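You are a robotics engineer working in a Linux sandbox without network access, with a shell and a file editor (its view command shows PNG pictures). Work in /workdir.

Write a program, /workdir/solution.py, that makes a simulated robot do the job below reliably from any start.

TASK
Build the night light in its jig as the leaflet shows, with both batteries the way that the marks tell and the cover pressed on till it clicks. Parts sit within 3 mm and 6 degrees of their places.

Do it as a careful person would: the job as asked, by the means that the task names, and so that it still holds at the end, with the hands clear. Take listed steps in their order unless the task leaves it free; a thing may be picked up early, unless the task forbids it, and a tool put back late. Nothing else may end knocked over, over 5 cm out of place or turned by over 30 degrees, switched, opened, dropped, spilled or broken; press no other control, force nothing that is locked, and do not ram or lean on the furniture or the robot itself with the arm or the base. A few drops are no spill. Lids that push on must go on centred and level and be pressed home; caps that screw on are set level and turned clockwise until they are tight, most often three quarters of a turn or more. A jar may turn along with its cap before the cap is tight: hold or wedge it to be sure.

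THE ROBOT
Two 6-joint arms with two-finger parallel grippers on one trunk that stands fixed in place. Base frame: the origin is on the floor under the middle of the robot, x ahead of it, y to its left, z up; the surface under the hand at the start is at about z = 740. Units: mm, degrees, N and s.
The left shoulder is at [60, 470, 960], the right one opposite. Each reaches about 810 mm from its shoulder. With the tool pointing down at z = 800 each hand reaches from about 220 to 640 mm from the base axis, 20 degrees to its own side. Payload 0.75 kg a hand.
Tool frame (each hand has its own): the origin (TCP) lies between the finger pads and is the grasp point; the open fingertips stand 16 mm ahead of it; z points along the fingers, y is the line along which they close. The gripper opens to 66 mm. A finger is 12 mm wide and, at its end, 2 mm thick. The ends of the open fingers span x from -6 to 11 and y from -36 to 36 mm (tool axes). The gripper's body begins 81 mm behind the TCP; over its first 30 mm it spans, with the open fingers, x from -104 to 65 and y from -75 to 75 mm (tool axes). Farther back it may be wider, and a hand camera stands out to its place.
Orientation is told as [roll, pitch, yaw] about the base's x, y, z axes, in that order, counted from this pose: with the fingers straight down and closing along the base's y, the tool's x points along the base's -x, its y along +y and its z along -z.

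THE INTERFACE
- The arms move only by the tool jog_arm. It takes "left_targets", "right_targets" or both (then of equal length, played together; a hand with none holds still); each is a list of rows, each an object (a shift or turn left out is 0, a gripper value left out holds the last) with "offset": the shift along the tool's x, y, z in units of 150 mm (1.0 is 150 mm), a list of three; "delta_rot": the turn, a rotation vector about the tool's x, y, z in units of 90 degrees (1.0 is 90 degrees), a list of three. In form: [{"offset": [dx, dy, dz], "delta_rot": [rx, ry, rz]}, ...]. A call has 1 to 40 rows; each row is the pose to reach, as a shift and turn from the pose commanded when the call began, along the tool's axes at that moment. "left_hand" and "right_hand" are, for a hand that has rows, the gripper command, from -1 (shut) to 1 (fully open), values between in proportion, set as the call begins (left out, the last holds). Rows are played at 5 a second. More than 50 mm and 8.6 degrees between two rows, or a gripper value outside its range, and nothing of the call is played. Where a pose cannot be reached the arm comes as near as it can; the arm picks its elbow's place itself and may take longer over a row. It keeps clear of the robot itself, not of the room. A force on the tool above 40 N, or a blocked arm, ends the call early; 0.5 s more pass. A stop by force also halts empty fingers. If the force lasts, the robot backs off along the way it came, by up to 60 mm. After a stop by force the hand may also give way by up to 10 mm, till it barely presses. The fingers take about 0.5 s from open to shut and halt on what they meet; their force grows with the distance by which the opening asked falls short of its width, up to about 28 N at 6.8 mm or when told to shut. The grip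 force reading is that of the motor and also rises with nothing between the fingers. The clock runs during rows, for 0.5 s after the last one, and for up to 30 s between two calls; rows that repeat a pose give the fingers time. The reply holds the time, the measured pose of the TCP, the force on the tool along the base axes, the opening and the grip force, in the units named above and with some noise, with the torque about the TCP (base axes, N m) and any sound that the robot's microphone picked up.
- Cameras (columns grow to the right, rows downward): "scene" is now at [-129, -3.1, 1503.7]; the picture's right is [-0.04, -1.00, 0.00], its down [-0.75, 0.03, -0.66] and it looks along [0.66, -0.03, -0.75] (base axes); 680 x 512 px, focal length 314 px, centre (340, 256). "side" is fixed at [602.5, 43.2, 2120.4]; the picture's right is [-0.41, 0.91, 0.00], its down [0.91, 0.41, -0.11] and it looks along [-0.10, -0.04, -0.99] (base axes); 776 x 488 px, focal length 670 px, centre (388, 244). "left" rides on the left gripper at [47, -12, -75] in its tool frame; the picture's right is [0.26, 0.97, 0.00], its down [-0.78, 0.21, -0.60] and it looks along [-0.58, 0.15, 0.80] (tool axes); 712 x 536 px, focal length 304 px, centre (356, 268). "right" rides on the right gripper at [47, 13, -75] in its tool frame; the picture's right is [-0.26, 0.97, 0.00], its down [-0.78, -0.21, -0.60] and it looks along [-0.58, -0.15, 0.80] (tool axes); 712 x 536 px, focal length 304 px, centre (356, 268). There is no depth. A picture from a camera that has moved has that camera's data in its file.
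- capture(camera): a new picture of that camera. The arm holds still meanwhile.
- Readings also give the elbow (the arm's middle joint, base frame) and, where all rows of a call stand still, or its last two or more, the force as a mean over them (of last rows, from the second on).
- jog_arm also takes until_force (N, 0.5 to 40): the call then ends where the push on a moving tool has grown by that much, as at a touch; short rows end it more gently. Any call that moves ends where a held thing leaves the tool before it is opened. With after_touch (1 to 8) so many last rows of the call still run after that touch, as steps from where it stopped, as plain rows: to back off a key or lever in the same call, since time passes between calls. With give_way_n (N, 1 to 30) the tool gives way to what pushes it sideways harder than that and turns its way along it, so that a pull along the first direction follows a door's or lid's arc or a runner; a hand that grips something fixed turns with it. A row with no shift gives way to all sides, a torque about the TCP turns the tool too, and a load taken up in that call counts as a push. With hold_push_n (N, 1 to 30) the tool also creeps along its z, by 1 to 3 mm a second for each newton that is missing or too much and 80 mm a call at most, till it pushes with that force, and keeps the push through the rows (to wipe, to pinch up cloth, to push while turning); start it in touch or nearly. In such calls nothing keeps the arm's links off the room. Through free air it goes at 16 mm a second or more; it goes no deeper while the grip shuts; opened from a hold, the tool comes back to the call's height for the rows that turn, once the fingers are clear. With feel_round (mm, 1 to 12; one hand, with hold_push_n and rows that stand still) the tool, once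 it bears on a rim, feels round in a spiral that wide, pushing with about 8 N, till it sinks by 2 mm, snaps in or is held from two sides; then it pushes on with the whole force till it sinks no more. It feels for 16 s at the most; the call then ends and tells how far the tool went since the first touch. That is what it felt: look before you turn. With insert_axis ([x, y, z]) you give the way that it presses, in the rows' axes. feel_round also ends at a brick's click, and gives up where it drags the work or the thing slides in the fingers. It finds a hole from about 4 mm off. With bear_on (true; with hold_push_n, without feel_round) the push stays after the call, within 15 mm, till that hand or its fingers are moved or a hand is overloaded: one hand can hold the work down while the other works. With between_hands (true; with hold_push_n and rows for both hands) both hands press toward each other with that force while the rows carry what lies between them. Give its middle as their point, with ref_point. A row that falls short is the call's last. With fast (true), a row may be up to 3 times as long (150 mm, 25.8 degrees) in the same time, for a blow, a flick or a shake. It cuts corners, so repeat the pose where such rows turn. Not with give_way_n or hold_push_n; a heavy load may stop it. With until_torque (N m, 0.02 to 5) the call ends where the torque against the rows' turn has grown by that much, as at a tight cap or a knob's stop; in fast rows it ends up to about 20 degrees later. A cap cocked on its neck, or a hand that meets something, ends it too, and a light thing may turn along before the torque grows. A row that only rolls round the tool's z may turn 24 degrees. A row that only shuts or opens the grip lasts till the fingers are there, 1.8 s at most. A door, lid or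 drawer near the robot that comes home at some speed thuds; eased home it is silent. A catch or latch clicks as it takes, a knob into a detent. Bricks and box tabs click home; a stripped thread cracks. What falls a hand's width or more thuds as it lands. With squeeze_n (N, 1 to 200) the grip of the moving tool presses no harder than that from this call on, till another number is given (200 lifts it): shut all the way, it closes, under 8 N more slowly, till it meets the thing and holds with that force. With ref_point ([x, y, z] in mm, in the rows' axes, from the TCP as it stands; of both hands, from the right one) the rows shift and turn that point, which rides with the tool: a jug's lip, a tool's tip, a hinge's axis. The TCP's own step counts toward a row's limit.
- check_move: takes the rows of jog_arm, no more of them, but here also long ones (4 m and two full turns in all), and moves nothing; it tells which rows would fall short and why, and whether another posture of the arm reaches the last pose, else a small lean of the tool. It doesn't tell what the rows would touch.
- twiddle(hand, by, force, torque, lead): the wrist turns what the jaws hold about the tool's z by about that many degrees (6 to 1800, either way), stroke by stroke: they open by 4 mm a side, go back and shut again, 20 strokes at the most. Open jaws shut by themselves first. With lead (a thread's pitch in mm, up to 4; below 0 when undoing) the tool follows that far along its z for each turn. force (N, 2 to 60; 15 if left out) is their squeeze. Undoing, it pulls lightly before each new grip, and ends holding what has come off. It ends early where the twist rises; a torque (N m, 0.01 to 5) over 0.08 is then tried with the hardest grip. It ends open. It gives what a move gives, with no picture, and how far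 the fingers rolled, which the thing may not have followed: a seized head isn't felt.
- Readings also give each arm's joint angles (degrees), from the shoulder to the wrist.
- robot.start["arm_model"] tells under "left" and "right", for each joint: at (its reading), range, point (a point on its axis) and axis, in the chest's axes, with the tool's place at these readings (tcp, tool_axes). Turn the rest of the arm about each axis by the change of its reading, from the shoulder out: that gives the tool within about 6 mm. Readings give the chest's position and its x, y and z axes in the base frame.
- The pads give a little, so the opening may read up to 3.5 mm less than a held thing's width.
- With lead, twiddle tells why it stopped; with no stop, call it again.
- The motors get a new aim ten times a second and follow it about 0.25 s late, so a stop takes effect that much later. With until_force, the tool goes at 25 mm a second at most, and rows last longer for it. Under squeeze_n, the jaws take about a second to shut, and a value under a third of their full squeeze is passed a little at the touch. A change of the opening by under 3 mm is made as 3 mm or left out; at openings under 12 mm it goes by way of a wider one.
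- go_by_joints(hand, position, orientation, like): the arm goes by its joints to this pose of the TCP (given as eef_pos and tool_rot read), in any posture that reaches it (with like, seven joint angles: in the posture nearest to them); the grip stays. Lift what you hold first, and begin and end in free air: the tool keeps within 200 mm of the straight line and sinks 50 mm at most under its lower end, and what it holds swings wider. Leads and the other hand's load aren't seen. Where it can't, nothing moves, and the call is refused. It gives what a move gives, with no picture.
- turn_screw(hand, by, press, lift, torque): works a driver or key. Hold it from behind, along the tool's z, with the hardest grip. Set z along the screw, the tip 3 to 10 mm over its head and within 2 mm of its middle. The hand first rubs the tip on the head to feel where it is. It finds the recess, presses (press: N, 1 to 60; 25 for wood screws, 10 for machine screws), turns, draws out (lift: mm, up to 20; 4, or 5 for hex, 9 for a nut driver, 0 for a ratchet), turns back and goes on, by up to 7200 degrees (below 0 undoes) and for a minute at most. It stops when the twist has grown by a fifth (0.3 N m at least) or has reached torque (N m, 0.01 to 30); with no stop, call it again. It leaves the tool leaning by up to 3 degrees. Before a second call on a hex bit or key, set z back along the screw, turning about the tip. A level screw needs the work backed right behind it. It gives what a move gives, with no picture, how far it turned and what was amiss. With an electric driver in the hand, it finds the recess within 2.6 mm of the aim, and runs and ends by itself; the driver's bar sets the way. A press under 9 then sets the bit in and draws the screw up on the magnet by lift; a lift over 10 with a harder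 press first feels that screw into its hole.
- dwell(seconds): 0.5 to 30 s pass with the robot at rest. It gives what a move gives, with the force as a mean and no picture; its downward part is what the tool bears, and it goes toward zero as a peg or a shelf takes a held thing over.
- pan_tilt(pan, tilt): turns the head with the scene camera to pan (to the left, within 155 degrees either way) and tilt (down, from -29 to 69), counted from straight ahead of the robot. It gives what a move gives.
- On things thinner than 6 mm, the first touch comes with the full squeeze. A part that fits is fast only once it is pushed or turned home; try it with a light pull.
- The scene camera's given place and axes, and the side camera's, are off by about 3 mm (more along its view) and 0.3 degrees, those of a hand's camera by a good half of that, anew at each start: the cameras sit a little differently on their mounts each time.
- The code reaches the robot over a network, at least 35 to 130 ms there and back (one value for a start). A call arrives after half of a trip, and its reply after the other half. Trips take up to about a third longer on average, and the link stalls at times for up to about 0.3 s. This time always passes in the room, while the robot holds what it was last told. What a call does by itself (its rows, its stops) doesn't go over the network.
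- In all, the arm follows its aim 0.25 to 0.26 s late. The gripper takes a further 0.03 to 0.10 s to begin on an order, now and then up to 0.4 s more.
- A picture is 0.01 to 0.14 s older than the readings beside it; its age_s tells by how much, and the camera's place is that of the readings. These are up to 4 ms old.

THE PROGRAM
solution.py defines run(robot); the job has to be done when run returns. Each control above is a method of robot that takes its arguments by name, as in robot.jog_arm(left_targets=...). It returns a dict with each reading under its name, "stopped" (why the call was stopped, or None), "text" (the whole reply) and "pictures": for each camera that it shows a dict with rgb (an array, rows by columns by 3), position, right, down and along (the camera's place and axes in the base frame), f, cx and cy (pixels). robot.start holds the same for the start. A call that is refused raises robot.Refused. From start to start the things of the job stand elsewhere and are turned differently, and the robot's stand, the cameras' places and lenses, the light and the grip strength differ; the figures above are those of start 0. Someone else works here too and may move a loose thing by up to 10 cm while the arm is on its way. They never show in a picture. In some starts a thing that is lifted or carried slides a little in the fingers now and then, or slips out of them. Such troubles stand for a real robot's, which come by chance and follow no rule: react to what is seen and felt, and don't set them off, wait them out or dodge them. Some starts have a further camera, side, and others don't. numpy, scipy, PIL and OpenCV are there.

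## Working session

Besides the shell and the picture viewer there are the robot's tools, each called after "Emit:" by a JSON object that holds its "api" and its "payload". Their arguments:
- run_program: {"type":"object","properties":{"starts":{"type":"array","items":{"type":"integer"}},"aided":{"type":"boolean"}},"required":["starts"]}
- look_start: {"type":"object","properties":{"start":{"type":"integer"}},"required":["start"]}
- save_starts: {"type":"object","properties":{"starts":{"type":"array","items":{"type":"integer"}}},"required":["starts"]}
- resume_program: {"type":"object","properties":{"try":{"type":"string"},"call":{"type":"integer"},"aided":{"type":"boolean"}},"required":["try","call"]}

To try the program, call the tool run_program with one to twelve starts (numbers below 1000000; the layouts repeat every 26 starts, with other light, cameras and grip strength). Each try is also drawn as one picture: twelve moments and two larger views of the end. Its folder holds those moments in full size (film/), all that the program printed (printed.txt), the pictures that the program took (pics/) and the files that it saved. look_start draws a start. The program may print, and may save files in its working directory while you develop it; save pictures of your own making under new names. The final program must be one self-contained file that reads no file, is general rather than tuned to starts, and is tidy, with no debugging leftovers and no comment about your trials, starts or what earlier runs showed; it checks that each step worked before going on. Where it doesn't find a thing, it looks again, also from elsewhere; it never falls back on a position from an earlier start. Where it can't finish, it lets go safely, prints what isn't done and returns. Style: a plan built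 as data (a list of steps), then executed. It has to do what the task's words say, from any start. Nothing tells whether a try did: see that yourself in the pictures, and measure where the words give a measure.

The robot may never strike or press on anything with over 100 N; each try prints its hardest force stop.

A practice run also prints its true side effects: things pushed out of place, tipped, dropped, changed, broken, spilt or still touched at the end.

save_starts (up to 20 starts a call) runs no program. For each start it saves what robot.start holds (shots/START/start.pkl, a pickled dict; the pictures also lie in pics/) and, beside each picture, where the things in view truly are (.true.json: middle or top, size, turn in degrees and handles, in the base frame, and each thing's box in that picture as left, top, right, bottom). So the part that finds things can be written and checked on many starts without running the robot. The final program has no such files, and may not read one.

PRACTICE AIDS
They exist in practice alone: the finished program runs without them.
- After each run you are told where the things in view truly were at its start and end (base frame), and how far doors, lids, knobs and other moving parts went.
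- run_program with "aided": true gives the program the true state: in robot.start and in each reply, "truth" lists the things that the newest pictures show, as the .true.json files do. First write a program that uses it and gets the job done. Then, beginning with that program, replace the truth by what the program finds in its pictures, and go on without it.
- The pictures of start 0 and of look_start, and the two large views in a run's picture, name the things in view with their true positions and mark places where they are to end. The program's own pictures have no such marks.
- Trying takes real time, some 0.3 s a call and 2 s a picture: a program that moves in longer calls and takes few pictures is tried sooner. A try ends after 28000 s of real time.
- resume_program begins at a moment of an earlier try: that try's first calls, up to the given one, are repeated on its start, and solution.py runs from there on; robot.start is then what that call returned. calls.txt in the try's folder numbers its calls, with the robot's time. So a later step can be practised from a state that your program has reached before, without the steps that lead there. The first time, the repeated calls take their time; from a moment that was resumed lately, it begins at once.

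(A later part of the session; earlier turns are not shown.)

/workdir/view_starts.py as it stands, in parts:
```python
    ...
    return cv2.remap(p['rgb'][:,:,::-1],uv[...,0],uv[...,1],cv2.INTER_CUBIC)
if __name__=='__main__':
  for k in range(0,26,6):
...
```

```bash
cd /workdir; ls runs/003_start0 runs/003_start0/pics | head -80; head -60 runs/003_start0/printed.txt | cut -c1-400; head -12 runs/003_start0/calls.txt | cut -c1-300
```

```text
runs/003_start0:
calls.txt
film
film.png
log.pkl
pics
printed.txt
solution.py

runs/003_start0/pics:
000_left.json
000_left.png
000_right.json
000_right.png
000_scene.json
000_scene.png
000_side.json
000_side.png
002_left.json
002_left.png
005_left.json
005_left.png
006_side.json
006_side.png
007_scene.json
007_scene.png
009_left.json
009_left.png
011_left.json
011_left.png
013_left.json
013_left.png
016_left.json
016_left.png
018_left.json
018_left.png
021_left.json
021_left.png
025_left.json
025_left.png
028_left.json
028_left.png
031_left.json
031_left.png
033_left.json
033_left.png
037_left.json
037_left.png
042_right.json
042_right.png
045_right.json
045_right.png
047_right.json
047_right.png
049_right.json
049_right.png
051_right.json
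051_right.png
/workdir/runs/003_start0 ['.link', 'solution.py', 'printed.txt', 'pics'] ['Refused', 'start']
MOVE left [450. 250. 950.] [0, 0, 0] -> [448.1, 256.5, 943.5] [1.3, 0.5, 0.0] [-9.2, 6.1, -2.2] None []
t: 4.5
left_eef_pos: [448.1, 256.5, 943.5]
left_tool_rot: [1.3, 0.5, 0.0]
left_ft_force: [-9.2, 6.1, -2.2]
left_torque: [-0.11, -0.04, -0.05]
left_finger_gap: 66.0
left_finger_force: 0.0
left_joint angles: [29.2, 19.7, 0.0, 85.6, -0.9, 75.7, 29.4]
left_elbow: [197.1, 393.2, 1222.0]
right_eef_pos: [355.1, -680.0, 1022.7]
right_tool_rot: [1.1, 1.4, -0.2]
right_ft_force: [1.1, 0.6, 0.2]
right_torque: [-0.1, -0.01, -0.02]
right_finger_gap: 66.0
right_finger_force: 0.0
right_joint angles: [-35.5, 2.1, 0.0, 94.7, 0.1, 85.0, -35.3]
right_elbow: [116.9, -511.1, 1258.0]
left joints allow a turn about the tool's z of: [200.0, -140.0]
chest position: [0.2, 0.1, 960.1]
chest axes: [[1.0, 0.0, 0.0], [0.0, 1.0, 0.0], [0.0, 0.0, 1.0]]
head pan, tilt: [-2.3, 48.8]
dict_keys(['stopped', 'text', 't', 'left_eef_pos', 'left_tool_rot', 'left_ft_force', 'left_torque', 'left_finger_gap', 'left_finger_force', 'left_joint angles', 'left_elbow', 'right_eef_pos', 'right_tool_rot', 'right_ft_force', 'right_torque', 'right_finger_gap', 'right_finger_force', 'right_joint angles', 'right_elbow', "left joints allow a turn about the tool's z of", 'chest position', 'chest ax
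taken
[{'name': 'light bar', 'centre': [550.0, 260.0, 759.0], 'size': [152.0, 36.0, 7.0], 'yaw': -90.0, 'tilt': 0, 'foot_top_z': [756.0, 763.0]}, {'name': 'meadow pane', 'centre': [485.0, -250.0, 776.0], 'size': [120.0, 3.0, 60.0], 'yaw': -90.0, 'tilt': 0, 'foot_top_z': [746.0, 806.0]}, {'name': 'mountain pane', 'centre': [550.0, -250.0, 795.0], 'size': [120.0, 3.0, 98.0], 'yaw': -90.0, 'tilt': 0, 'foot
MOVE left [500.   0. 900.] [0, 0, 0] -> [485.0, 71.3, 898.6] [1.9, 0.7, -0.1] [-6.3, 5.5, -0.5] None []
MOVE left [540.   0. 820.] [0, 0, 0] -> [487.3, 69.3, 891.0] [1.7, 0.4, -0.1] [-7.0, 6.2, 0.2] None []
MOVE left [540.  30. 805.] [0, 0, 0] -> [483.3, 104.8, 858.9] [3.1, 2.0, 0.3] [2.2, -2.1, -4.9] None []
MOVE left [540.   0. 820.] [0, 25, 0] -> [486.4, 92.1, 879.6] [1.9, 7.5, 0.4] [-2.5, 1.3, 0.9] None []
MOVE left [520.   0. 820.] [0, -25, 0] -> [471.6, 96.7, 866.0] [3.2, -42.4, -1.9] [7.0, -9.8, -2.9] None []
MOVE left [540.   0. 830.] [0, 0, -90] -> [482.9, 94.6, 890.0] [17.7, 1.9, -89.9] [-10.8, 9.5, -0.6] None []
MOVE left [540.  60. 815.] [0, 0, -90] -> [490.0, 153.8, 869.0] [17.1, 2.3, -89.7] [8.9, -9.7, -2.2] None []
MOVE left [560.   0. 950.] [0, 0, 0] -> [468.1, 93.2, 1010.0] [2.2, -17.6, -1.0] [-9.0, 11.7, -4.3] None []
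MOVE left [660.   0. 950.] [0, -25, 0] -> [562.3, 92.3, 1038.3] [3.0, -42.1, -2.1] [-12.3, 11.9, -4.1] None []
MOVE left [500. 100. 950.] [0, 0, 0] -> [412.0, 187.4, 991.4] [2.1, -17.5, -0.8] [7.6, -7.0, 0.5] None []
MOVE left [540. 260. 830.] [0, 0, 0] -> [486.9, 350.5, 903.3] [1.2, -18.1, -0.4] [0.9, -2.0, 3.2] None []
MOVE left [470. 260. 800.] [0, -25, 0] -> [430.7, 353.0, 851.9] [1.4, -43.2, -0.6] [2.1, -0.7, 2.6] None []
MOVE left [620. 260. 840.] [0, 0, 0] -> [555.5, 351.1, 930.7] [1.3, -17.4, -0.1] [-10.8, 2.5, -1.2] None []
MOVE left [450. 260. 850.] [0, 0, 0] -> [395.3, 355.1, 886.9] [1.4, -17.4, -0.2] [7.9, -2.1, -1.4] None []
MOVE left [450.  40. 790.] [0, 0, 0] -> [410.6, 139.9, 825.9] [1.9, -17.7, -0.6] [-6.0, 8.3, 1.2] None []
MOVE left [400. 400. 950.] [0, 0, 0] -> [313.7, 488.4, 969.1] [0.8, -17.4, -0.3] [2.8, -1.3, -3.2] None []
MOVE right [ 400. -300.  950.] [0, 0, 0] -> [397.9, -304.6, 945.7] [-1.1, 0.4, 0.1] [-6.8, -4.1, -0.6] None []
MOVE right [ 430. -250.  850.] [0, -20, 0] -> [431.7, -254.9, 851.2] [-1.1, -20.3, 0.1] [0.5, -1.1, 3.5] None []
MOVE right [ 485. -250.  850.] [0, 0, 90] -> [482.9, -254.0, 845.9] [0.2, 1.3, 89.6] [-9.0, -4.0, 0.8] None []
MOVE right [ 485. -250.  850.] [0, 0, 90] -> [484.2, -254.2, 845.7] [0.2, 1.3, 90.0] [-5.9, -2.7, -0.2] None []
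MOVE right [ 485. -250.  850.] [0, 0, 90] -> [483.8, -254.5, 845.5] [0.4, 1.4, 90.0] [-7.2, -4.2, 0.1] None []
MOVE right [ 485. -250.  850.] [0, 0, 90] -> [484.7, -254.1, 845.5] [0.2, 1.3, 90.0] [-5.0, -2.2, -0.8] None []
MOVE right [ 450. -250.  950.] [0, 0, 0] -> [449.8, -254.9, 936.6] [-1.9, 1.3, 0.1] [5.2, 2.0, -2.3] None []
1 4.5 s jog_arm
2 4.6 s capture
3 6.7 s jog_arm
4 6.8 s capture
5 6.9 s capture
6 7.0 s capture
7 7.9 s jog_arm
8 8.0 s capture
9 9.2 s jog_arm
10 9.3 s capture
11 10.4 s jog_arm
12 10.5 s capture
```

```bash
cd /workdir; cat > mont.py <<'E'
import sys,cv2,numpy as np
def mont(files,out,cols=2,scale=1.0,flip=False):
    ims=[]
    for f in files:
        im=cv2.imread(f) if isinstance(f,str) else f
        if flip: im=np.ascontiguousarray(im[::-1,::-1])
        if scale!=1: im=cv2.resize(im,None,fx=scale,fy=scale,interpolation=cv2.INTER_AREA if scale<1 else cv2.INTER_CUBIC)
        if isinstance(f,str): cv2.putText(im,f.split('/')[-1][:-4],(5,20),0,0.6,(0,0,255),2)
        ims.append(im)
    H=max(i.shape[0] for i in ims);W=max(i.shape[1] for i in ims)
    ims=[cv2.copyMakeBorder(i,0,H-i.shape[0],0,W-i.shape[1],0) for i in ims]
    while len(ims)%cols: ims.append(ims[0]*0)
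    cv2.imwrite(out,np.vstack([np.hstack(ims[j:j+cols]) for j in range(0,len(ims),cols)]))
if __name__=='__main__':
    mont(sys.argv[4:],'v/m.png',int(sys.argv[1]),float(sys.argv[2]),int(sys.argv[3]))
E
cd runs/003_start0/pics; python3 -c "
import sys;sys.path.insert(0,'/workdir')
from mont import mont
mont(['011_left.png','025_left.png','031_left.png','037_left.png','042_right.png','047_right.png'],'/workdir/v/m.png',2,1,True)"; tail -5 ../calls.txt; cat 042_right.json
```

```text
40 52.3 s jog_arm
41 52.4 s capture
42 53.6 s jog_arm
43 53.8 s capture
44 57.2 s jog_arm
{"position": [361.4, -241.6, 905.1], "right": [0.2434, 0.9673, 0.0717], "down": [0.5182, -0.1922, 0.8333], "along": [0.8199, -0.1657, -0.5481], "f": 304.0, "cx": 356.0, "cy": 268.0, "age_s": 0.026}
```

View /workdir/v/m.png

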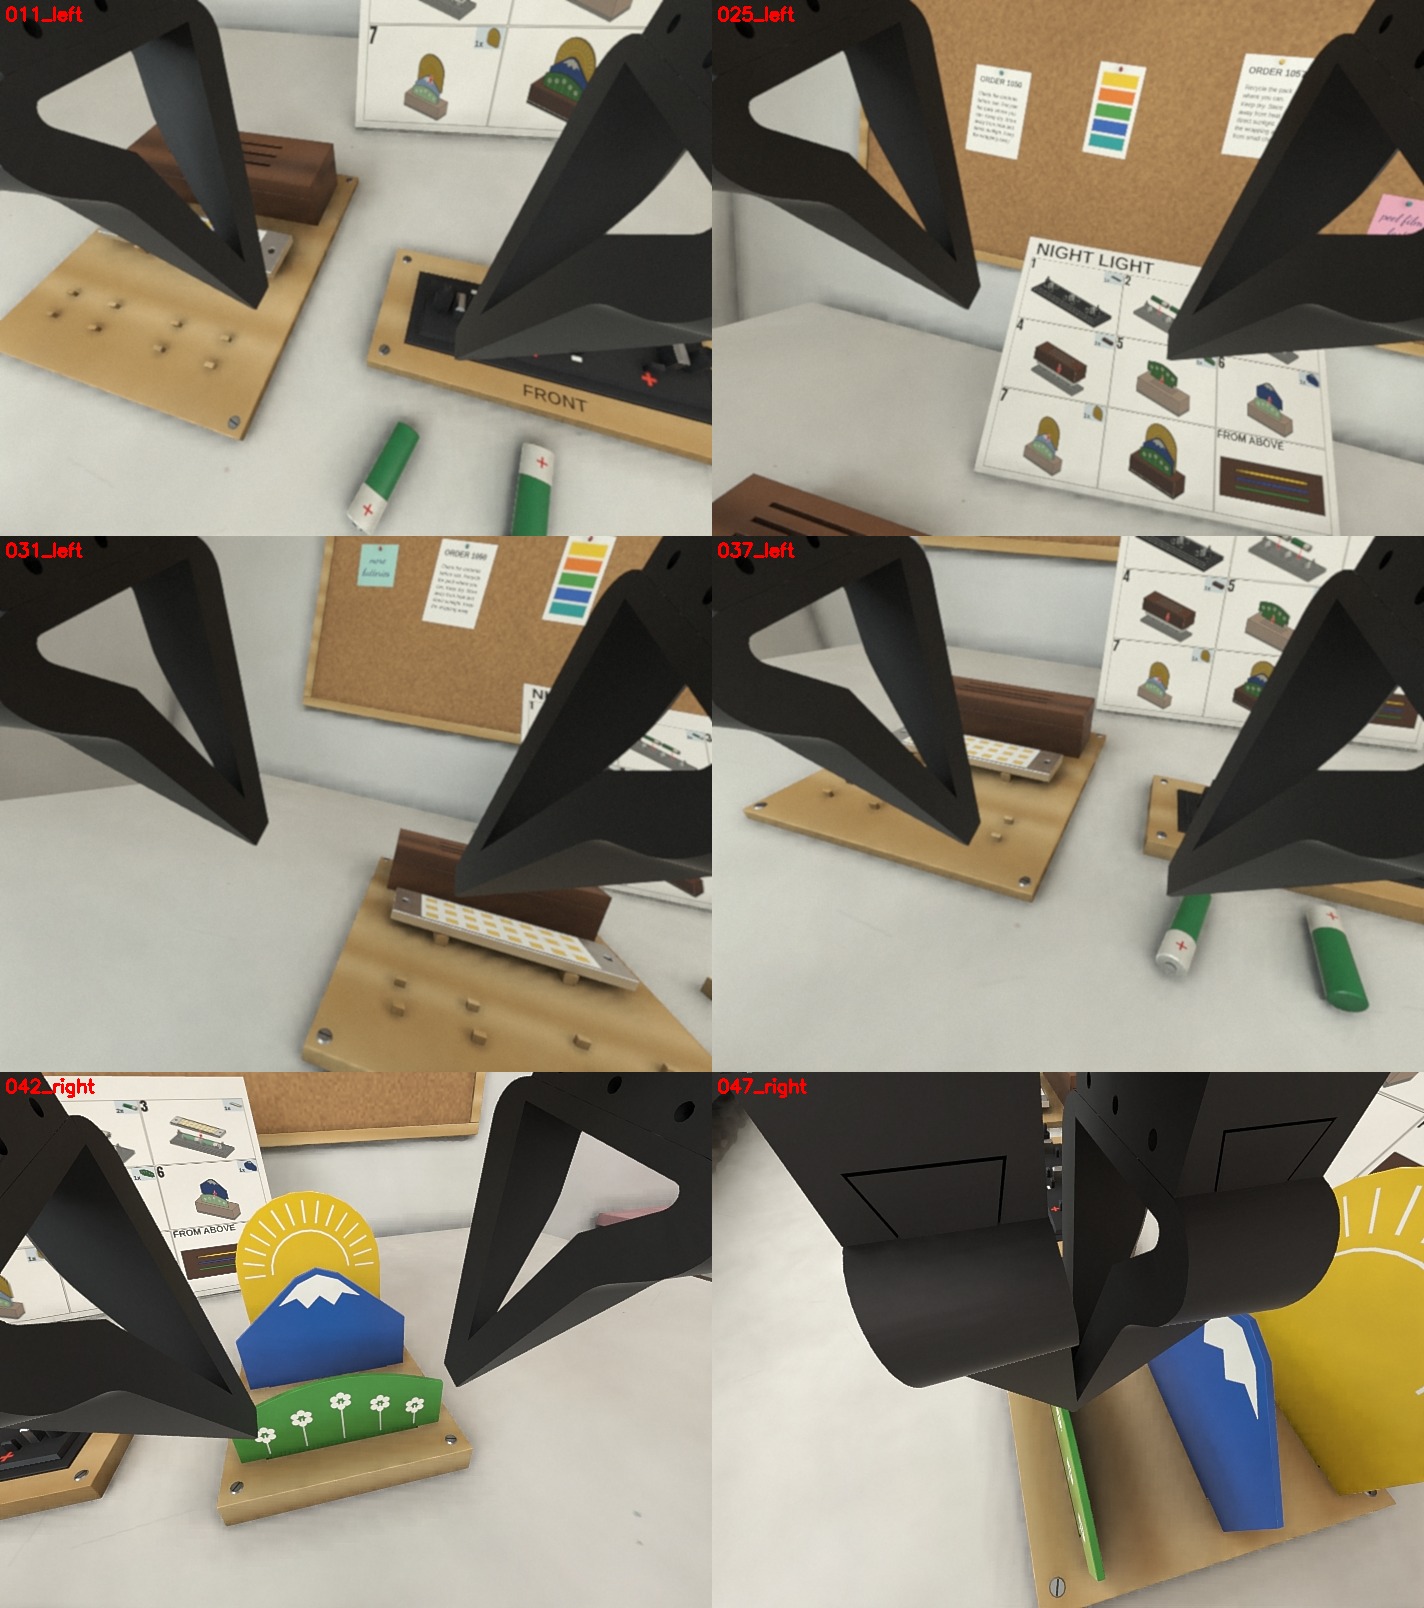

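```bash
cd /workdir; python3 -c "
import pickle,cv2,numpy as np
for i in range(26):
    s=pickle.load(open(f'shots/{i}/start.pkl','rb'))
    out=[]
    for c in('left','right','scene','side'):
        g=cv2.cvtColor(s['pictures'][c]['rgb'],cv2.COLOR_RGB2GRAY).astype(np.float32)
        gx=cv2.Sobel(g,-1,1,0,ksize=1);gy=cv2.Sobel(g,-1,0,1,ksize=1)
        m=np.hypot(gx,gy)
        out.append('%s sharp %3d noise %.1f mean %3d'%(c,np.percentile(m,99.7),np.median(np.abs(g-cv2.blur(g,(3,3))))*1.5,np.percentile(g,80)))
    print(i,' | '.join(out))
"
cat > kin.py <<'E'
import numpy as np
from scipy.spatial.transform import Rotation as Rot
R0=np.diag([-1.,1,-1])
def rv(w): return Rot.from_rotvec(w).as_matrix()
def rpy(r): return Rot.from_euler('xyz',r,degrees=True).as_matrix()@R0
def T(R,p):
    M=np.eye(4);M[:3,:3]=R;M[:3,3]=p;return M
UP=np.hypot(300,60);FORE=300.;HAND=199.7
def fk(side,q):
    """q: six angles deg"""
    s=1 if side=='left' else -1
    a=np.radians(q)
    R=rv([0,0,-s*a[0]])@rv([0,a[1],0]);p=np.array([60,470*s,960.])+R@[60,0,300]
    R=R@rv([0,a[2],0]);p=p+R@[0,0,FORE]
    R=R@rv([0,0,-s*a[3]])@rv([0,a[4],0])@rv([0,0,-s*a[5]])
    return T(R,p+R@[0,0,HAND])
if __name__=='__main__':
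    import pickle
    for o in pickle.load(open('runs/003_start0/log.pkl','rb')):
        for h in('left','right'):
            q=np.delete(o[h+'_joint angles'],2);M=fk(h,q)
            if h in o['pictures']:
                p=o['pictures'][h];Rc=np.c_[p['right'],p['down'],p['along']]
                Rt=rpy(o[h+'_tool_rot'])
                print(h,np.round(M[:3,3]-o[h+'_eef_pos'],1),np.round(Rot.from_matrix(M[:3,:3].T@Rt).as_rotvec(degrees=True),2),np.round(Rt.T@(p['position']-np.array(o[h+'_eef_pos'])),2),np.round(Rot.from_matrix(Rt.T@Rc).as_rotvec(degrees=True),2))
E
python3 kin.py
```

```text
0 left sharp  86 noise 1.0 mean 170 | right sharp 160 noise 0.7 mean 217 | scene sharp 154 noise 2.2 mean 217 | side sharp 194 noise 1.2 mean 191
1 left sharp 132 noise 1.5 mean 165 | right sharp 183 noise 1.7 mean 224 | scene sharp 151 noise 1.5 mean 189 | side sharp 112 noise 0.8 mean 159
2 left sharp 148 noise 1.8 mean 201 | right sharp 142 noise 0.8 mean 207 | scene sharp 175 noise 1.7 mean 232 | side sharp 179 noise 1.2 mean 168
3 left sharp 116 noise 1.0 mean 177 | right sharp 184 noise 1.2 mean 197 | scene sharp 148 noise 0.8 mean 182 | side sharp 194 noise 1.2 mean 172
4 left sharp 154 noise 1.2 mean 191 | right sharp 140 noise 1.5 mean 216 | scene sharp 180 noise 0.8 mean 159 | side sharp 201 noise 1.3 mean 161
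5 left sharp 149 noise 0.7 mean 178 | right sharp 254 noise 1.5 mean 245 | scene sharp 207 noise 1.0 mean 184 | side sharp 210 noise 1.8 mean 181
6 left sharp 116 noise 0.8 mean 194 | right sharp 119 noise 0.8 mean 187 | scene sharp 142 noise 1.2 mean 190 | side sharp 175 noise 0.8 mean 173
7 left sharp 125 noise 1.7 mean 172 | right sharp 130 noise 1.7 mean 175 | scene sharp 137 noise 1.7 mean 160 | side sharp 164 noise 0.8 mean 172
8 left sharp 136 noise 1.0 mean 189 | right sharp 200 noise 1.7 mean 231 | scene sharp 205 noise 1.3 mean 166 | side sharp 167 noise 0.8 mean 180
9 left sharp 173 noise 0.7 mean 193 | right sharp 129 noise 0.8 mean 174 | scene sharp 154 noise 2.0 mean 184 | side sharp 152 noise 0.8 mean 173
10 left sharp 224 noise 1.3 mean 200 | right sharp 137 noise 1.8 mean 195 | scene sharp 147 noise 1.7 mean 175 | side sharp 172 noise 1.0 mean 194
11 left sharp 138 noise 1.2 mean 174 | right sharp 166 noise 0.7 mean 180 | scene sharp 174 noise 2.0 mean 203 | side sharp 295 noise 2.2 mean 215
12 left sharp  98 noise 1.7 mean 159 | right sharp 134 noise 1.2 mean 176 | scene sharp 132 noise 1.3 mean 152 | side sharp 170 noise 1.3 mean 177
13 left sharp 164 noise 1.0 mean 207 | right sharp 106 noise 1.2 mean 153 | scene sharp 144 noise 2.3 mean 193 | side sharp 161 noise 0.8 mean 190
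14 left sharp 169 noise 0.7 mean 184 | right sharp 115 noise 1.8 mean 200 | scene sharp 192 noise 1.3 mean 183 | side sharp 203 noise 0.8 mean 173
15 left sharp 152 noise 0.7 mean 190 | right sharp 103 noise 1.7 mean 200 | scene sharp 194 noise 2.2 mean 177 | side sharp 173 noise 1.2 mean 195
16 left sharp  93 noise 0.7 mean 181 | right sharp  97 noise 0.8 mean 194 | scene sharp 184 noise 1.2 mean 179 | side sharp 142 noise 0.8 mean 177
17 left sharp 169 noise 0.8 mean 172 | right sharp 111 noise 1.3 mean 184 | scene sharp 140 noise 0.8 mean 156 | side sharp 146 noise 1.8 mean 150
18 left sharp 147 noise 1.2 mean 223 | right sharp 132 noise 0.7 mean 174 | scene sharp 151 noise 2.2 mean 182 | side sharp 227 noise 0.8 mean 187
19 left sharp 122 noise 0.8 mean 145 | right sharp 144 noise 1.7 mean 211 | scene sharp 130 noise 1.0 mean 170 | side sharp 199 noise 1.2 mean 189
20 left sharp 119 noise 1.7 mean 205 | right sharp 146 noise 2.0 mean 180 | scene sharp 150 noise 0.8 mean 170 | side sharp 144 noise 1.0 mean 174
21 left sharp  90 noise 1.2 mean 161 | right sharp 212 noise 1.2 mean 208 | scene sharp 148 noise 1.5 mean 182 | side sharp 187 noise 1.5 mean 157
22 left sharp 163 noise 1.2 mean 222 | right sharp 104 noise 1.3 mean 155 | scene sharp 153 noise 1.3 mean 177 | side sharp 233 noise 1.5 mean 203
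23 left sharp 190 noise 1.5 mean 186 | right sharp 168 noise 1.2 mean 185 | scene sharp 198 noise 1.0 mean 180 | side sharp 143 noise 1.2 mean 171
24 left sharp 169 noise 1.8 mean 226 | right sharp 172 noise 2.2 mean 206 | scene sharp 130 noise 1.2 mean 164 | side sharp 193 noise 0.7 mean 203
25 left sharp 154 noise 1.0 mean 201 | right sharp 186 noise 1.7 mean 214 | scene sharp 211 noise 1.5 mean 179 | side sharp 153 noise 1.3 mean 182Traceback (most recent call last):
  File "/workdir/kin.py", line 21, in <module>
    q=np.delete(o[h+'_joint angles'],2);M=fk(h,q)
                ~^^^^^^^^^^^^^^^^^^^
KeyError: 'left_joint angles'
```

```bash
cd /workdir; python3 -c "
import pickle
L=pickle.load(open('runs/003_start0/log.pkl','rb'))
o=L[0];print({k:v for k,v in o.items() if k not in('pictures','truth')});print({k:v for k,v in o['pictures']['left'].items() if k!='rgb'})
"
python3 - <<'E'
from kin import *
import pickle
for i in range(0,26,4):
  o=pickle.load(open(f'shots/{i}/start.pkl','rb'))
  for h in('left','right'):
    q=np.delete(o[h+'_joint angles'],2);M=fk(h,q)
    q2=np.delete(o['arm_model'][h]['at'],2);M2=fk(h,q2)
    p=o['pictures'][h];Rc=np.c_[p['right'],p['down'],p['along']]
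    Rt=rpy(o[h+'_tool_rot'])
    print(h,np.round(M2[:3,3]-o[h+'_eef_pos'],1),np.round(Rot.from_matrix(M2[:3,:3].T@Rt).as_rotvec(degrees=True),2),np.round(Rt.T@(p['position']-np.array(o[h+'_eef_pos'])),2),np.round(Rot.from_matrix(Rt.T@Rc).as_rotvec(degrees=True),2))
E
```

```text
{'stopped': None, 'text': 'taken', 'taken': ''}
{'position': array([ 401.8,  242. , 1017.9]), 'right': array([-0.2564,  0.9663,  0.0237]), 'down': array([0.7794, 0.1922, 0.5964]), 'along': array([ 0.5717,  0.1713, -0.8024]), 'f': 304.0, 'cx': 356.0, 'cy': 268.0, 'age_s': 0.033}
left [0.  0.5 0. ] [ 0.03 -0.07  0.01] [ 47.06 -12.88 -74.36] [-31.23 -23.98  72.38]
right [ 0.5 -0.2  0.2] [-0.01 -0.    0.03] [ 47.39  12.25 -75.16] [-25.81 -33.46 100.78]
left [ 0.3 -0.2  0.3] [-0.    0.    0.02] [ 47.63 -12.13 -74.34] [-31.18 -23.97  72.29]
right [ 0.1  0.5 -0. ] [ 0.03 -0.02  0.03] [ 47.29  12.91 -75.3 ] [-25.71 -33.35 100.74]
left [ 0.2 -0.2 -0.1] [-0.03 -0.04 -0.02] [ 46.69 -12.16 -74.48] [-31.03 -23.96  72.41]
right [ 0.3  0.3 -0.2] [ 0.04 -0.01  0.07] [ 46.97  12.05 -75.11] [-25.6  -33.37 100.75]
left [ 0.1 -0.2 -0. ] [ 0.01 -0.03 -0.06] [ 47.62 -13.13 -74.25] [-31.14 -23.93  72.52]
right [ 0.3  0.3 -0.1] [ 0.04 -0.1   0.01] [ 47.05  12.26 -75.23] [-25.62 -33.25 100.91]
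left [ 0.3 -0.3 -0.2] [-0.01 -0.01 -0.05] [ 47.21 -13.09 -74.28] [-31.2  -24.08  72.39]
right [ 0.5 -0.2  0.1] [0.04 0.   0.04] [ 47.5   12.09 -75.3 ] [-25.78 -33.42 100.78]
left [ 0.  -0.1 -0.2] [ 0.05 -0.04  0.01] [ 47.54 -13.1  -74.21] [-31.12 -23.89  72.34]
right [0.5 0.2 0.1] [ 0.04 -0.05  0.02] [ 47.34  12.21 -75.34] [-25.62 -33.3  100.78]
left [ 0.2 -0.1 -0.1] [-0.01 -0.03  0.01] [ 47.38 -12.96 -74.07] [-31.15 -23.94  72.4 ]
right [ 0.2  0.3 -0.1] [ 0.   -0.05  0.08] [ 47.18  12.1  -75.29] [-25.64 -33.33 100.79]
```

```bash
cd /workdir; cat > base.py <<'E'
import numpy as np, pickle, time, os
from scipy.spatial.transform import Rotation as Rot
R0=np.diag([-1.,1,-1])
def rv(w): return Rot.from_rotvec(w).as_matrix()
def rpy(r): return Rot.from_euler('xyz',r,degrees=True).as_matrix()@R0
def T(R,p):
    M=np.eye(4);M[:3,:3]=R;M[:3,3]=p;return M
UP=np.hypot(300,60);FORE=300.;HAND=199.7;BEND=np.arctan2(60,300)
SG={'left':1,'right':-1}
def fk(side,q):
    s=SG[side];a=np.radians(q)
    R=rv([0,0,-s*a[0]])@rv([0,a[1],0]);p=np.array([60,470*s,960.])+R@[60,0,300]
    R=R@rv([0,a[2],0]);p=p+R@[0,0,FORE]
    R=R@rv([0,0,-s*a[3]])@rv([0,a[4],0])@rv([0,0,-s*a[5]])
    return T(R,p+R@[0,0,HAND])
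def ik(side,M):
    s=SG[side];w=M[:3,3]-HAND*M[:3,2]-[60,470*s,960.]
    az=np.arctan2(w[1],w[0]);r=np.hypot(w[0],w[1]);D=np.linalg.norm(w)
    g=np.arccos(np.clip((D*D-UP*UP-FORE*FORE)/(2*UP*FORE),-1,1))
    al=np.arctan2(r,w[2])-np.arctan2(FORE*np.sin(g),UP+FORE*np.cos(g))
    R=(rv([0,0,az])@rv([0,al+g,0])).T@M[:3,:3]
    a,b,c=Rot.from_matrix(R).as_euler('ZYZ')
    return np.degrees([-s*az,al-BEND,g+BEND,-s*a,b,-s*c]),D
def pose(p,yaw=0,lean=0,to=0):
    """tool turned by yaw about the vertical, then its fingers leant by lean toward azimuth to"""
    t=np.radians(to)
    return T(rv(np.radians(lean)*np.array([np.sin(t),-np.cos(t),0]))@rpy([0,0,yaw]),p)
BODY=np.array([[x,y,16] for x in(-6,11) for y in(-36,36)]+[[x,y,z] for x,z in((-102,-95),(-112,-117)) for y in(-23,23)]+[[x,y,-81] for x in(-30,35) for y in(-75,75)]+[[65,y,z] for y in(-25,25) for z in(-70,-95)],float)
LOG=[]
class X:
    def __init__(s,robot):
        s.r=robot;s.o=robot.start
        s.cmd={h:T(rpy(s.o[h+'_tool_rot']),s.o[h+'_eef_pos']) for h in SG}
    def rd(s,h): return T(rpy(s.o[h+'_tool_rot']),s.o[h+'_eef_pos'])
    def move(s,h,M,step=25,hold=1,grip=None,tag='',**kw):
        A=s.cmd[h];D=np.linalg.inv(A)@M
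        d=D[:3,3];w=Rot.from_matrix(D[:3,:3]).as_rotvec(degrees=True)
        n=min(40-hold,int(max(np.linalg.norm(d)/step,np.linalg.norm(w)/7))+1)
        far=max(ik(h,A@T(rv(np.radians(w*k/n)),d*k/n))[1] for k in range(1,n+1))
        if far>601: print('TOO FAR',tag,far);return
        rows=[{'offset':list(d*k/n/150),'delta_rot':list(w*k/n/90)} for k in list(range(1,n+1))+[n]*hold]
        if grip is not None: kw[h+'_hand']=grip
        s.o=o=s.r.jog_arm(**{h+'_targets':rows},**kw)
        s.cmd[h]=M
        q=np.delete(o[h+'_joint angles'],2);qc,D=ik(h,M)
        LOG.append(dict(kind='move',h=h,cmd=M,tag=tag,o={k:v for k,v in o.items() if k!='pictures'}))
        print(tag,h,np.round(M[:3,3]),'D %.0f'%D,'err',np.round(o[h+'_eef_pos']-M[:3,3],1),'dq',np.round(q-qc,2),o[h+'_ft_force'],o[h+'_finger_gap'],o['stopped'],o['text'].split('t: ')[0][:200])
        return o
    def cap(s,c,tag=''):
        o=s.r.capture(camera=c)
        LOG.append(dict(kind='pic',cam=c,tag=tag,pic=dict(o['pictures'][c]),truth=o.get('truth'),o={k:v for k,v in s.o.items() if k!='pictures'}))
        return o
def save(): pickle.dump(LOG,open('log.pkl','wb'))
E
cat > ex2.py <<'E'
RV=[((470,-100,850),0,0,0),((500,-100,830),0,10,0),((540,-100,830),0,15,40),((560,-100,820),0,20,40),((560,-60,810),0,30,40),((550,-140,810),0,10,40),
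    ((500,-100,790),0,35,10),((490,-100,770),0,50,10),((500,-50,775),20,48,30),
    ((520,-120,830),45,15,45),((540,-120,830),90,10,45),((540,-140,815),90,10,45),((540,-100,820),90,25,80),((540,-150,805),90,45,90),((540,-50,820),90,30,70),
    ((520,-100,850),0,10,40),((520,-100,850),-80,15,60),((535,-110,830),-90,20,80),((535,-110,815),-90,40,90),((540,-150,815),-90,20,70),((540,-170,830),-90,0,70),((520,-100,850),-130,20,45)]
RK=[((450,-250,950),-60,0,0),((430,-350,900),0,10,0),((420,-350,800),0,45,0),((440,-320,860),45,20,45),((500,-300,900),90,0,0),((485,-330,850),90,0,0)]
LV=[((480,160,850),0,0,0),((540,160,820),0,10,-30),((570,160,810),0,15,-30),((500,160,770),0,48,0),((550,160,810),-90,15,-60),((550,220,795),-90,10,-60),((550,160,810),-90,40,-90),((550,160,850),0,10,-30),((550,160,810),90,35,-90),
    ((560,260,860),0,10,0),((640,280,850),-27,25,-20),((600,300,800),-27,48,-27),((640,300,860),30,25,-10),((480,250,860),0,0,0),((430,218,790),0,0,0),((430,218,790),-60,0,0)]
def run(robot):
    x=X(robot)
    x.move('left',pose([330,420,1000]))
    x.move('right',pose([400,-120,950]))
    for i,v in enumerate(RV):
        x.move('right',pose(*v),tag='jig%d'%i);x.cap('right','jig%d'%i)
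        if i in(3,12,18): x.cap('side','jig%d'%i)
    for i,v in enumerate(RK):
        x.move('right',pose(*v),tag='rack%d'%i);x.cap('right','rack%d'%i)
    x.move('right',pose([400,-330,950],45))
    x.move('right',pose([330,-330,850],0,30,180))
    for g in(1,.5,0,-.5,-1):
        x.move('right',x.cmd['right'],grip=g,hold=6);x.cap('right','fing')
    x.move('right',pose([330,-420,1000]),grip=1)
    x.move('left',pose([420,200,950]))
    for i,v in enumerate(LV):
        x.move('left',pose(*v),tag='tray%d'%i);x.cap('left','tray%d'%i)
    x.move('left',pose([400,300,900]))
    x.move('left',pose([330,420,850],0,30,180))
    for g in(1,.5,0,-.5,-1):
        x.move('left',x.cmd['left'],grip=g,hold=6);x.cap('left','fing')
    save()
E
cat base.py ex2.py > solution.py; python3 - <<'E'
from solution import *
for h,L in(('right',RV+RK),('left',LV)):
  for v in L:
    M=pose(*v);q,D=ik(h,M);assert np.allclose(fk(h,q),M,atol=1e-3) or D>605
    B=BODY@M[:3,:3].T+M[:3,3]
    print(v,np.round(q),round(D),'tipz %.0f bodyz %.0f maxx %.0f'%(B[:4,2].min(),B[4:,2].min(),B[:,0].max()),np.round(B[4:8].mean(0)))
E
```

```text
((470, -100, 850), 0, 0, 0) [42. 47. 56.  0. 76. 42.] 560 tipz 834 bodyz 920 maxx 582 [ 577. -100.  956.]
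((500, -100, 830), 0, 10, 0) [42. 48. 60. -7. 65. 45.] 553 tipz 812 bodyz 888 maxx 590 [ 587. -100.  953.]
((540, -100, 830), 0, 15, 40) [37. 50. 57.  1. 58. 37.] 558 tipz 806 bodyz 881 maxx 627 [ 624. -119.  954.]
((560, -100, 820), 0, 20, 40) [36. 51. 58.  2. 51. 35.] 556 tipz 794 bodyz 863 maxx 638 [ 635. -126.  948.]
((560, -60, 810), 0, 30, 40) [39. 51. 62.  1. 37. 39.] 547 tipz 780 bodyz 838 maxx 620 [ 618. -101.  943.]
((550, -140, 810), 0, 10, 40) [34. 51. 57.  1. 62. 33.] 558 tipz 789 bodyz 867 maxx 646 [ 642. -153.  929.]
((500, -100, 790), 0, 35, 10) [ 47.  42.  87. -45.  29.  82.] 479 tipz 767 bodyz 808 maxx 531 [ 528. -114.  937.]
((490, -100, 770), 0, 50, 10) [ 51.  45.  96. -95.  30. 135.] 447 tipz 747 bodyz 763 maxx 508 [ 480. -121.  919.]
((500, -50, 775), 20, 48, 30) [  48.   46.   90. -101.   14.  124.] 468 tipz 752 bodyz 771 maxx 528 [502. -70. 924.]
((520, -120, 830), 45, 15, 45) [ 37.  43.  69.   3.  53. -10.] 531 tipz 812 bodyz 881 maxx 591 [574. -66. 960.]
((540, -120, 830), 90, 10, 45) [ 36.  51.  54.   2.  65. -55.] 564 tipz 808 bodyz 888 maxx 605 [526. -27. 948.]
((540, -140, 815), 90, 10, 45) [ 34.  49.  61.   2.  61. -57.] 551 tipz 793 bodyz 873 maxx 605 [526. -47. 933.]
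((540, -100, 820), 90, 25, 80) [ 32.  49.  62.  23.  54. -70.] 548 tipz 798 bodyz 855 maxx 609 [531. -47. 961.]
((540, -150, 805), 90, 45, 90) [  20.   48.   76.   56.   53. -104.] 512 tipz 786 bodyz 809 maxx 615 [ 540. -149.  956.]
((540, -50, 820), 90, 30, 70) [ 36.  51.  59.  23.  46. -66.] 553 tipz 795 bodyz 846 maxx 601 [517.  -5. 962.]
((520, -100, 850), 0, 10, 40) [39. 48. 55.  0. 67. 39.] 562 tipz 829 bodyz 907 maxx 616 [ 612. -113.  969.]
((520, -100, 850), -80, 15, 60) [ 37.  45.  61.   7.  60. 114.] 549 tipz 827 bodyz 910 maxx 588 [ 526. -227.  931.]
((535, -110, 830), -90, 20, 80) [ 32.  48.  61.  17.  59. 115.] 551 tipz 811 bodyz 884 maxx 605 [ 530. -246.  894.]
((535, -110, 815), -90, 40, 90) [26. 49. 70. 47. 52. 89.] 529 tipz 799 bodyz 822 maxx 610 [ 535. -260.  827.]
((540, -150, 815), -90, 20, 70) [ 29.  44.  71.  17.  50. 110.] 525 tipz 794 bodyz 869 maxx 606 [ 530. -285.  880.]
((540, -170, 830), -90, 0, 70) [ 32.  52.  51.  -0.  77. 122.] 570 tipz 814 bodyz 900 maxx 615 [ 540. -277.  936.]
((520, -100, 850), -130, 20, 45) [ 38.  41.  70.   3.  49. 166.] 528 tipz 832 bodyz 904 maxx 579 [ 430. -203.  913.]
((450, -250, 950), -60, 0, 0) [29. 20. 85.  0. 76. 89.] 486 tipz 934 bodyz 1020 maxx 530 [ 504. -343. 1056.]
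((430, -350, 900), 0, 10, 0) [ 20.   7. 113.  -4.  50.  22.] 381 tipz 882 bodyz 958 maxx 520 [ 517. -350. 1023.]
((420, -350, 800), 0, 45, 0) [  29.   19.  143. -137.   30.  162.] 250 tipz 781 bodyz 804 maxx 436 [ 421. -350.  951.]
((440, -320, 860), 45, 20, 45) [ 17.  11. 119.  17.  33. -41.] 358 tipz 841 bodyz 904 maxx 502 [ 485. -275.  996.]
((500, -300, 900), 90, 0, 0) [ 21.  27.  83.   0.  70. -69.] 492 tipz 884 bodyz 970 maxx 575 [ 500. -193. 1006.]
((485, -330, 850), 90, 0, 0) [ 18.  27.  94.   0.  60. -72.] 456 tipz 834 bodyz 920 maxx 560 [ 485. -223.  956.]
((480, 160, 850), 0, 0, 0) [36. 40. 69. -0. 70. 36.] 530 tipz 834 bodyz 920 maxx 592 [587. 160. 956.]
((540, 160, 820), 0, 10, -30) [33. 46. 65. -1. 59. 33.] 540 tipz 799 bodyz 877 maxx 633 [630. 170. 940.]
((570, 160, 810), 0, 15, -30) [31. 49. 62. -0. 54. 32.] 547 tipz 787 bodyz 860 maxx 653 [651. 175. 936.]
((500, 160, 770), 0, 48, 0) [ 47.  42. 101. -90.  33. 126.] 429 tipz 751 bodyz 769 maxx 516 [493. 160. 920.]
((550, 160, 810), -90, 15, -60) [ 30.  47.  67.   9.  54. -65.] 536 tipz 787 bodyz 860 maxx 614 [535.  79. 936.]
((550, 220, 795), -90, 10, -60) [ 25.  45.  72.   7.  55. -69.] 522 tipz 774 bodyz 852 maxx 618 [540. 130. 915.]
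((550, 160, 810), -90, 40, -90) [ 20.  48.  72.  48.  55. -97.] 523 tipz 791 bodyz 822 maxx 625 [550. 146. 960.]
((550, 160, 850), 0, 10, -30) [32. 46. 60. -0. 64. 33.] 552 tipz 829 bodyz 907 maxx 643 [640. 170. 970.]
((550, 160, 810), 90, 35, -90) [22. 48. 70. 41. 55. 90.] 528 tipz 793 bodyz 829 maxx 625 [550. 308. 835.]
((560, 260, 860), 0, 10, 0) [24. 37. 73. -5. 60. 26.] 520 tipz 842 bodyz 918 maxx 650 [647. 260. 983.]
((640, 280, 850), -27, 25, -20) [ 18.  42.  69.   1.  44. -10.] 531 tipz 829 bodyz 885 maxx 694 [684. 250. 991.]
((600, 300, 800), -27, 48, -27) [  14.   37.  103.  127.   12. -137.] 421 tipz 781 bodyz 799 maxx 631 [594. 303. 950.]
((640, 300, 860), 30, 25, -10) [17. 41. 71. -4. 44. 50.] 527 tipz 832 bodyz 896 maxx 692 [681. 363. 991.]
((480, 250, 860), 0, 0, 0) [28. 30. 85. -0. 65. 28.] 484 tipz 844 bodyz 930 maxx 592 [587. 250. 966.]
((430, 218, 790), 0, 0, 0) [34. 33. 96.  0. 51. 34.] 449 tipz 774 bodyz 860 maxx 542 [537. 218. 896.]
((430, 218, 790), -60, 0, 0) [ 34.  33.  96.  -0.  51. -26.] 449 tipz 774 bodyz 860 maxx 510 [484. 125. 896.]
```

```bash
cd /workdir; sed -i 's/((490,-100,770),0,50,10),((500,-50,775),20,48,30)/((480,-100,785),0,50,10),((490,-50,790),20,48,30)/; s/((500,160,770),0,48,0)/((490,160,785),0,48,0)/; s/((550,220,795),-90/((550,220,802),-90/; s/((600,300,800),-27,48,-27)/((560,335,815),-27,48,-27)/; s/((430,218,790),0,0,0),((430,218,790),-60,0,0)/((430,218,802),0,0,0),((430,218,802),-60,0,0)/' ex2.py; cat base.py ex2.py > solution.py
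```

```text
(no output)
```

Emit:
{"api": "run_program", "payload": {"starts": [3], "aided": true}}

```text
start 3: the program ran to its end; ended at 134 s after 119 calls; force stops 1, the hardest at 51 N; side effects: none; picture: runs/004_start3/film.png
truly, at the start (base frame, mm): light bar middle [550.0, 160.0, 759.0], turned -90.0 degrees; meadow pane middle [485.0, -350.0, 776.0], turned -90.0 degrees; mountain pane middle [550.0, -350.0, 795.0], turned -90.0 degrees; sun pane middle [615.0, -350.0, 814.0], turned -90.0 degrees; battery middle [423.0, 218.0, 752.0], turned -3.0 degrees; battery middle [365.0, -81.0, 747.0], turned 43.0 degrees; wooden cover middle [680.0, 274.0, 765.0], turned -27.0 degrees; night light chassis middle [540.0, -100.0, 764.0], turned -90.0 degrees
truly, at the end (base frame, mm): light bar middle [550.0, 160.0, 759.0], turned -90.0 degrees; meadow pane middle [485.0, -350.0, 776.0], turned -90.0 degrees; mountain pane middle [550.0, -350.0, 795.0], turned -90.0 degrees; sun pane middle [615.0, -350.0, 814.0], turned -90.0 degrees; battery middle [423.0, 218.0, 752.0], turned -3.0 degrees; battery middle [365.0, -81.0, 747.0], turned 43.0 degrees; wooden cover middle [680.0, 274.0, 765.0], turned -27.0 degrees; night light chassis middle [539.0, -100.0, 764.0], turned -90.0 degrees
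] 65.9 None 
tray5 left [550. 220. 802.] D 523 err [-2.8  0.3 -9.4] dq [-0.16  1.1  -0.16  0.75  0.08 -0.32] [11.4, -5.4, -5.0] 65.9 None 
tray6 left [550. 160. 810.] D 523 err [-2.5 -2.2  0.2] dq [ 0.36 -0.08  0.17 -0.35 -0.12  0.25] [-10.4, 3.2, 2.6] 65.9 None 
tray7 left [550. 160. 850.] D 552 err [-0.6  2.2  1.5] dq [-0.17 -0.36  0.38  0.17  0.07 -0.23] [-11.5, 7.6, 0.1] 65.9 None 
tray8 left [550. 160. 810.] D 528 err [ -4.   -1.7 -11.4] dq [ 0.25  1.41 -0.48  0.06  0.32 -0.49] [10.0, -4.6, -4.3] 65.9 None 
tray9 left [560. 260. 860.] D 520 err [  1.4   2.1 -10.8] dq [-0.49  1.66 -0.94  0.71  0.33 -0.2 ] [11.2, -5.2, -2.9] 65.9 None 
tray10 left [640. 280. 850.] D 531 err [-3.2 -2.7 -1.2] dq [ 0.26  0.04 -0.11  0.07  0.65  0.52] [-11.0, 3.1, 2.0] 65.9 None 
tray11 left [560. 335. 815.] D 374 err [-0.6 -3.6 -7.8] dq [ 0.28  1.33 -0.66 -1.14  0.02  1.7 ] [7.7, -2.4, -5.2] 65.9 None 
tray12 left [640. 300. 860.] D 527 err [-59.1  26.4 -38.9] dq [  -3.66  -10.27   35.69   65.76  -38.99 -104.08] [-0.9, -0.2, -2.1] 65.9 None 
tray13 left [480. 250. 860.] D 484 err [-43.2 125.9 -91.7] dq [ -7.85  -7.43  42.27 -49.   -49.44   4.15] [5.8, -1.3, -5.8] 65.9 None 
tray14 left [430. 218. 802.] D 450 err [  6.  158.6 -33.8] dq [-13.86  -8.97  33.59 -63.6  -38.71  12.74] [-4.4, 0.7, 7.8] 65.9 stopped in row 3 (left hand): the force on the tool passed its limit at 51 N (the readings are from after the stop); the commanded pose is now the measured one 
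tray15 left [430. 218. 802.] D 450 err [  7.6 156.5 -33.3] dq [-13.76  -8.97  33.29 -63.3  -38.81  12.94] [-2.8, 1.1, 3.1] 65.9 None 
 left [400. 300. 900.] D 405 err [ 14.5 150.  -32.5] dq [-19.67 -10.87  26.87 -17.2  -38.79 -39.37] [6.3, -2.2, -4.2] 65.9 None 
 left [330. 420. 850.] D 378 err [108.3 171.9 -14.9] dq [-15.8    1.93  -3.31 -29.84 -26.93 -26.31] [-7.1, -1.9, 1.3] 65.9 None 
 left [330. 420. 850.] D 378 err [108.5 172.1 -14.8] dq [-15.9    1.93  -3.41 -29.84 -26.93 -26.31] [-5.6, -0.8, 1.3] 65.9 None 
 left [330. 420. 850.] D 378 err [108.5 172.5 -14.6] dq [-15.9    2.23  -3.71 -29.84 -26.43 -26.31] [-6.4, -1.9, 1.4] 49.9 None 
 left [330. 420. 850.] D 378 err [109.3 173.  -14.6] dq [-15.9    2.23  -3.81 -29.94 -26.53 -26.41] [-3.6, -1.2, 1.7] 33.0 None 
 left [330. 420. 850.] D 378 err [109.6 173.1 -14.6] dq [-15.9    2.23  -3.81 -29.94 -26.53 -26.41] [-4.8, 0.1, 1.3] 16.0 None 
 left [330. 420. 850.] D 378 err [109.7 173.2 -15.1] dq [-15.9    2.33  -3.91 -29.94 -26.63 -26.41] [-3.7, -0.3, 3.1] 0.0 None
```

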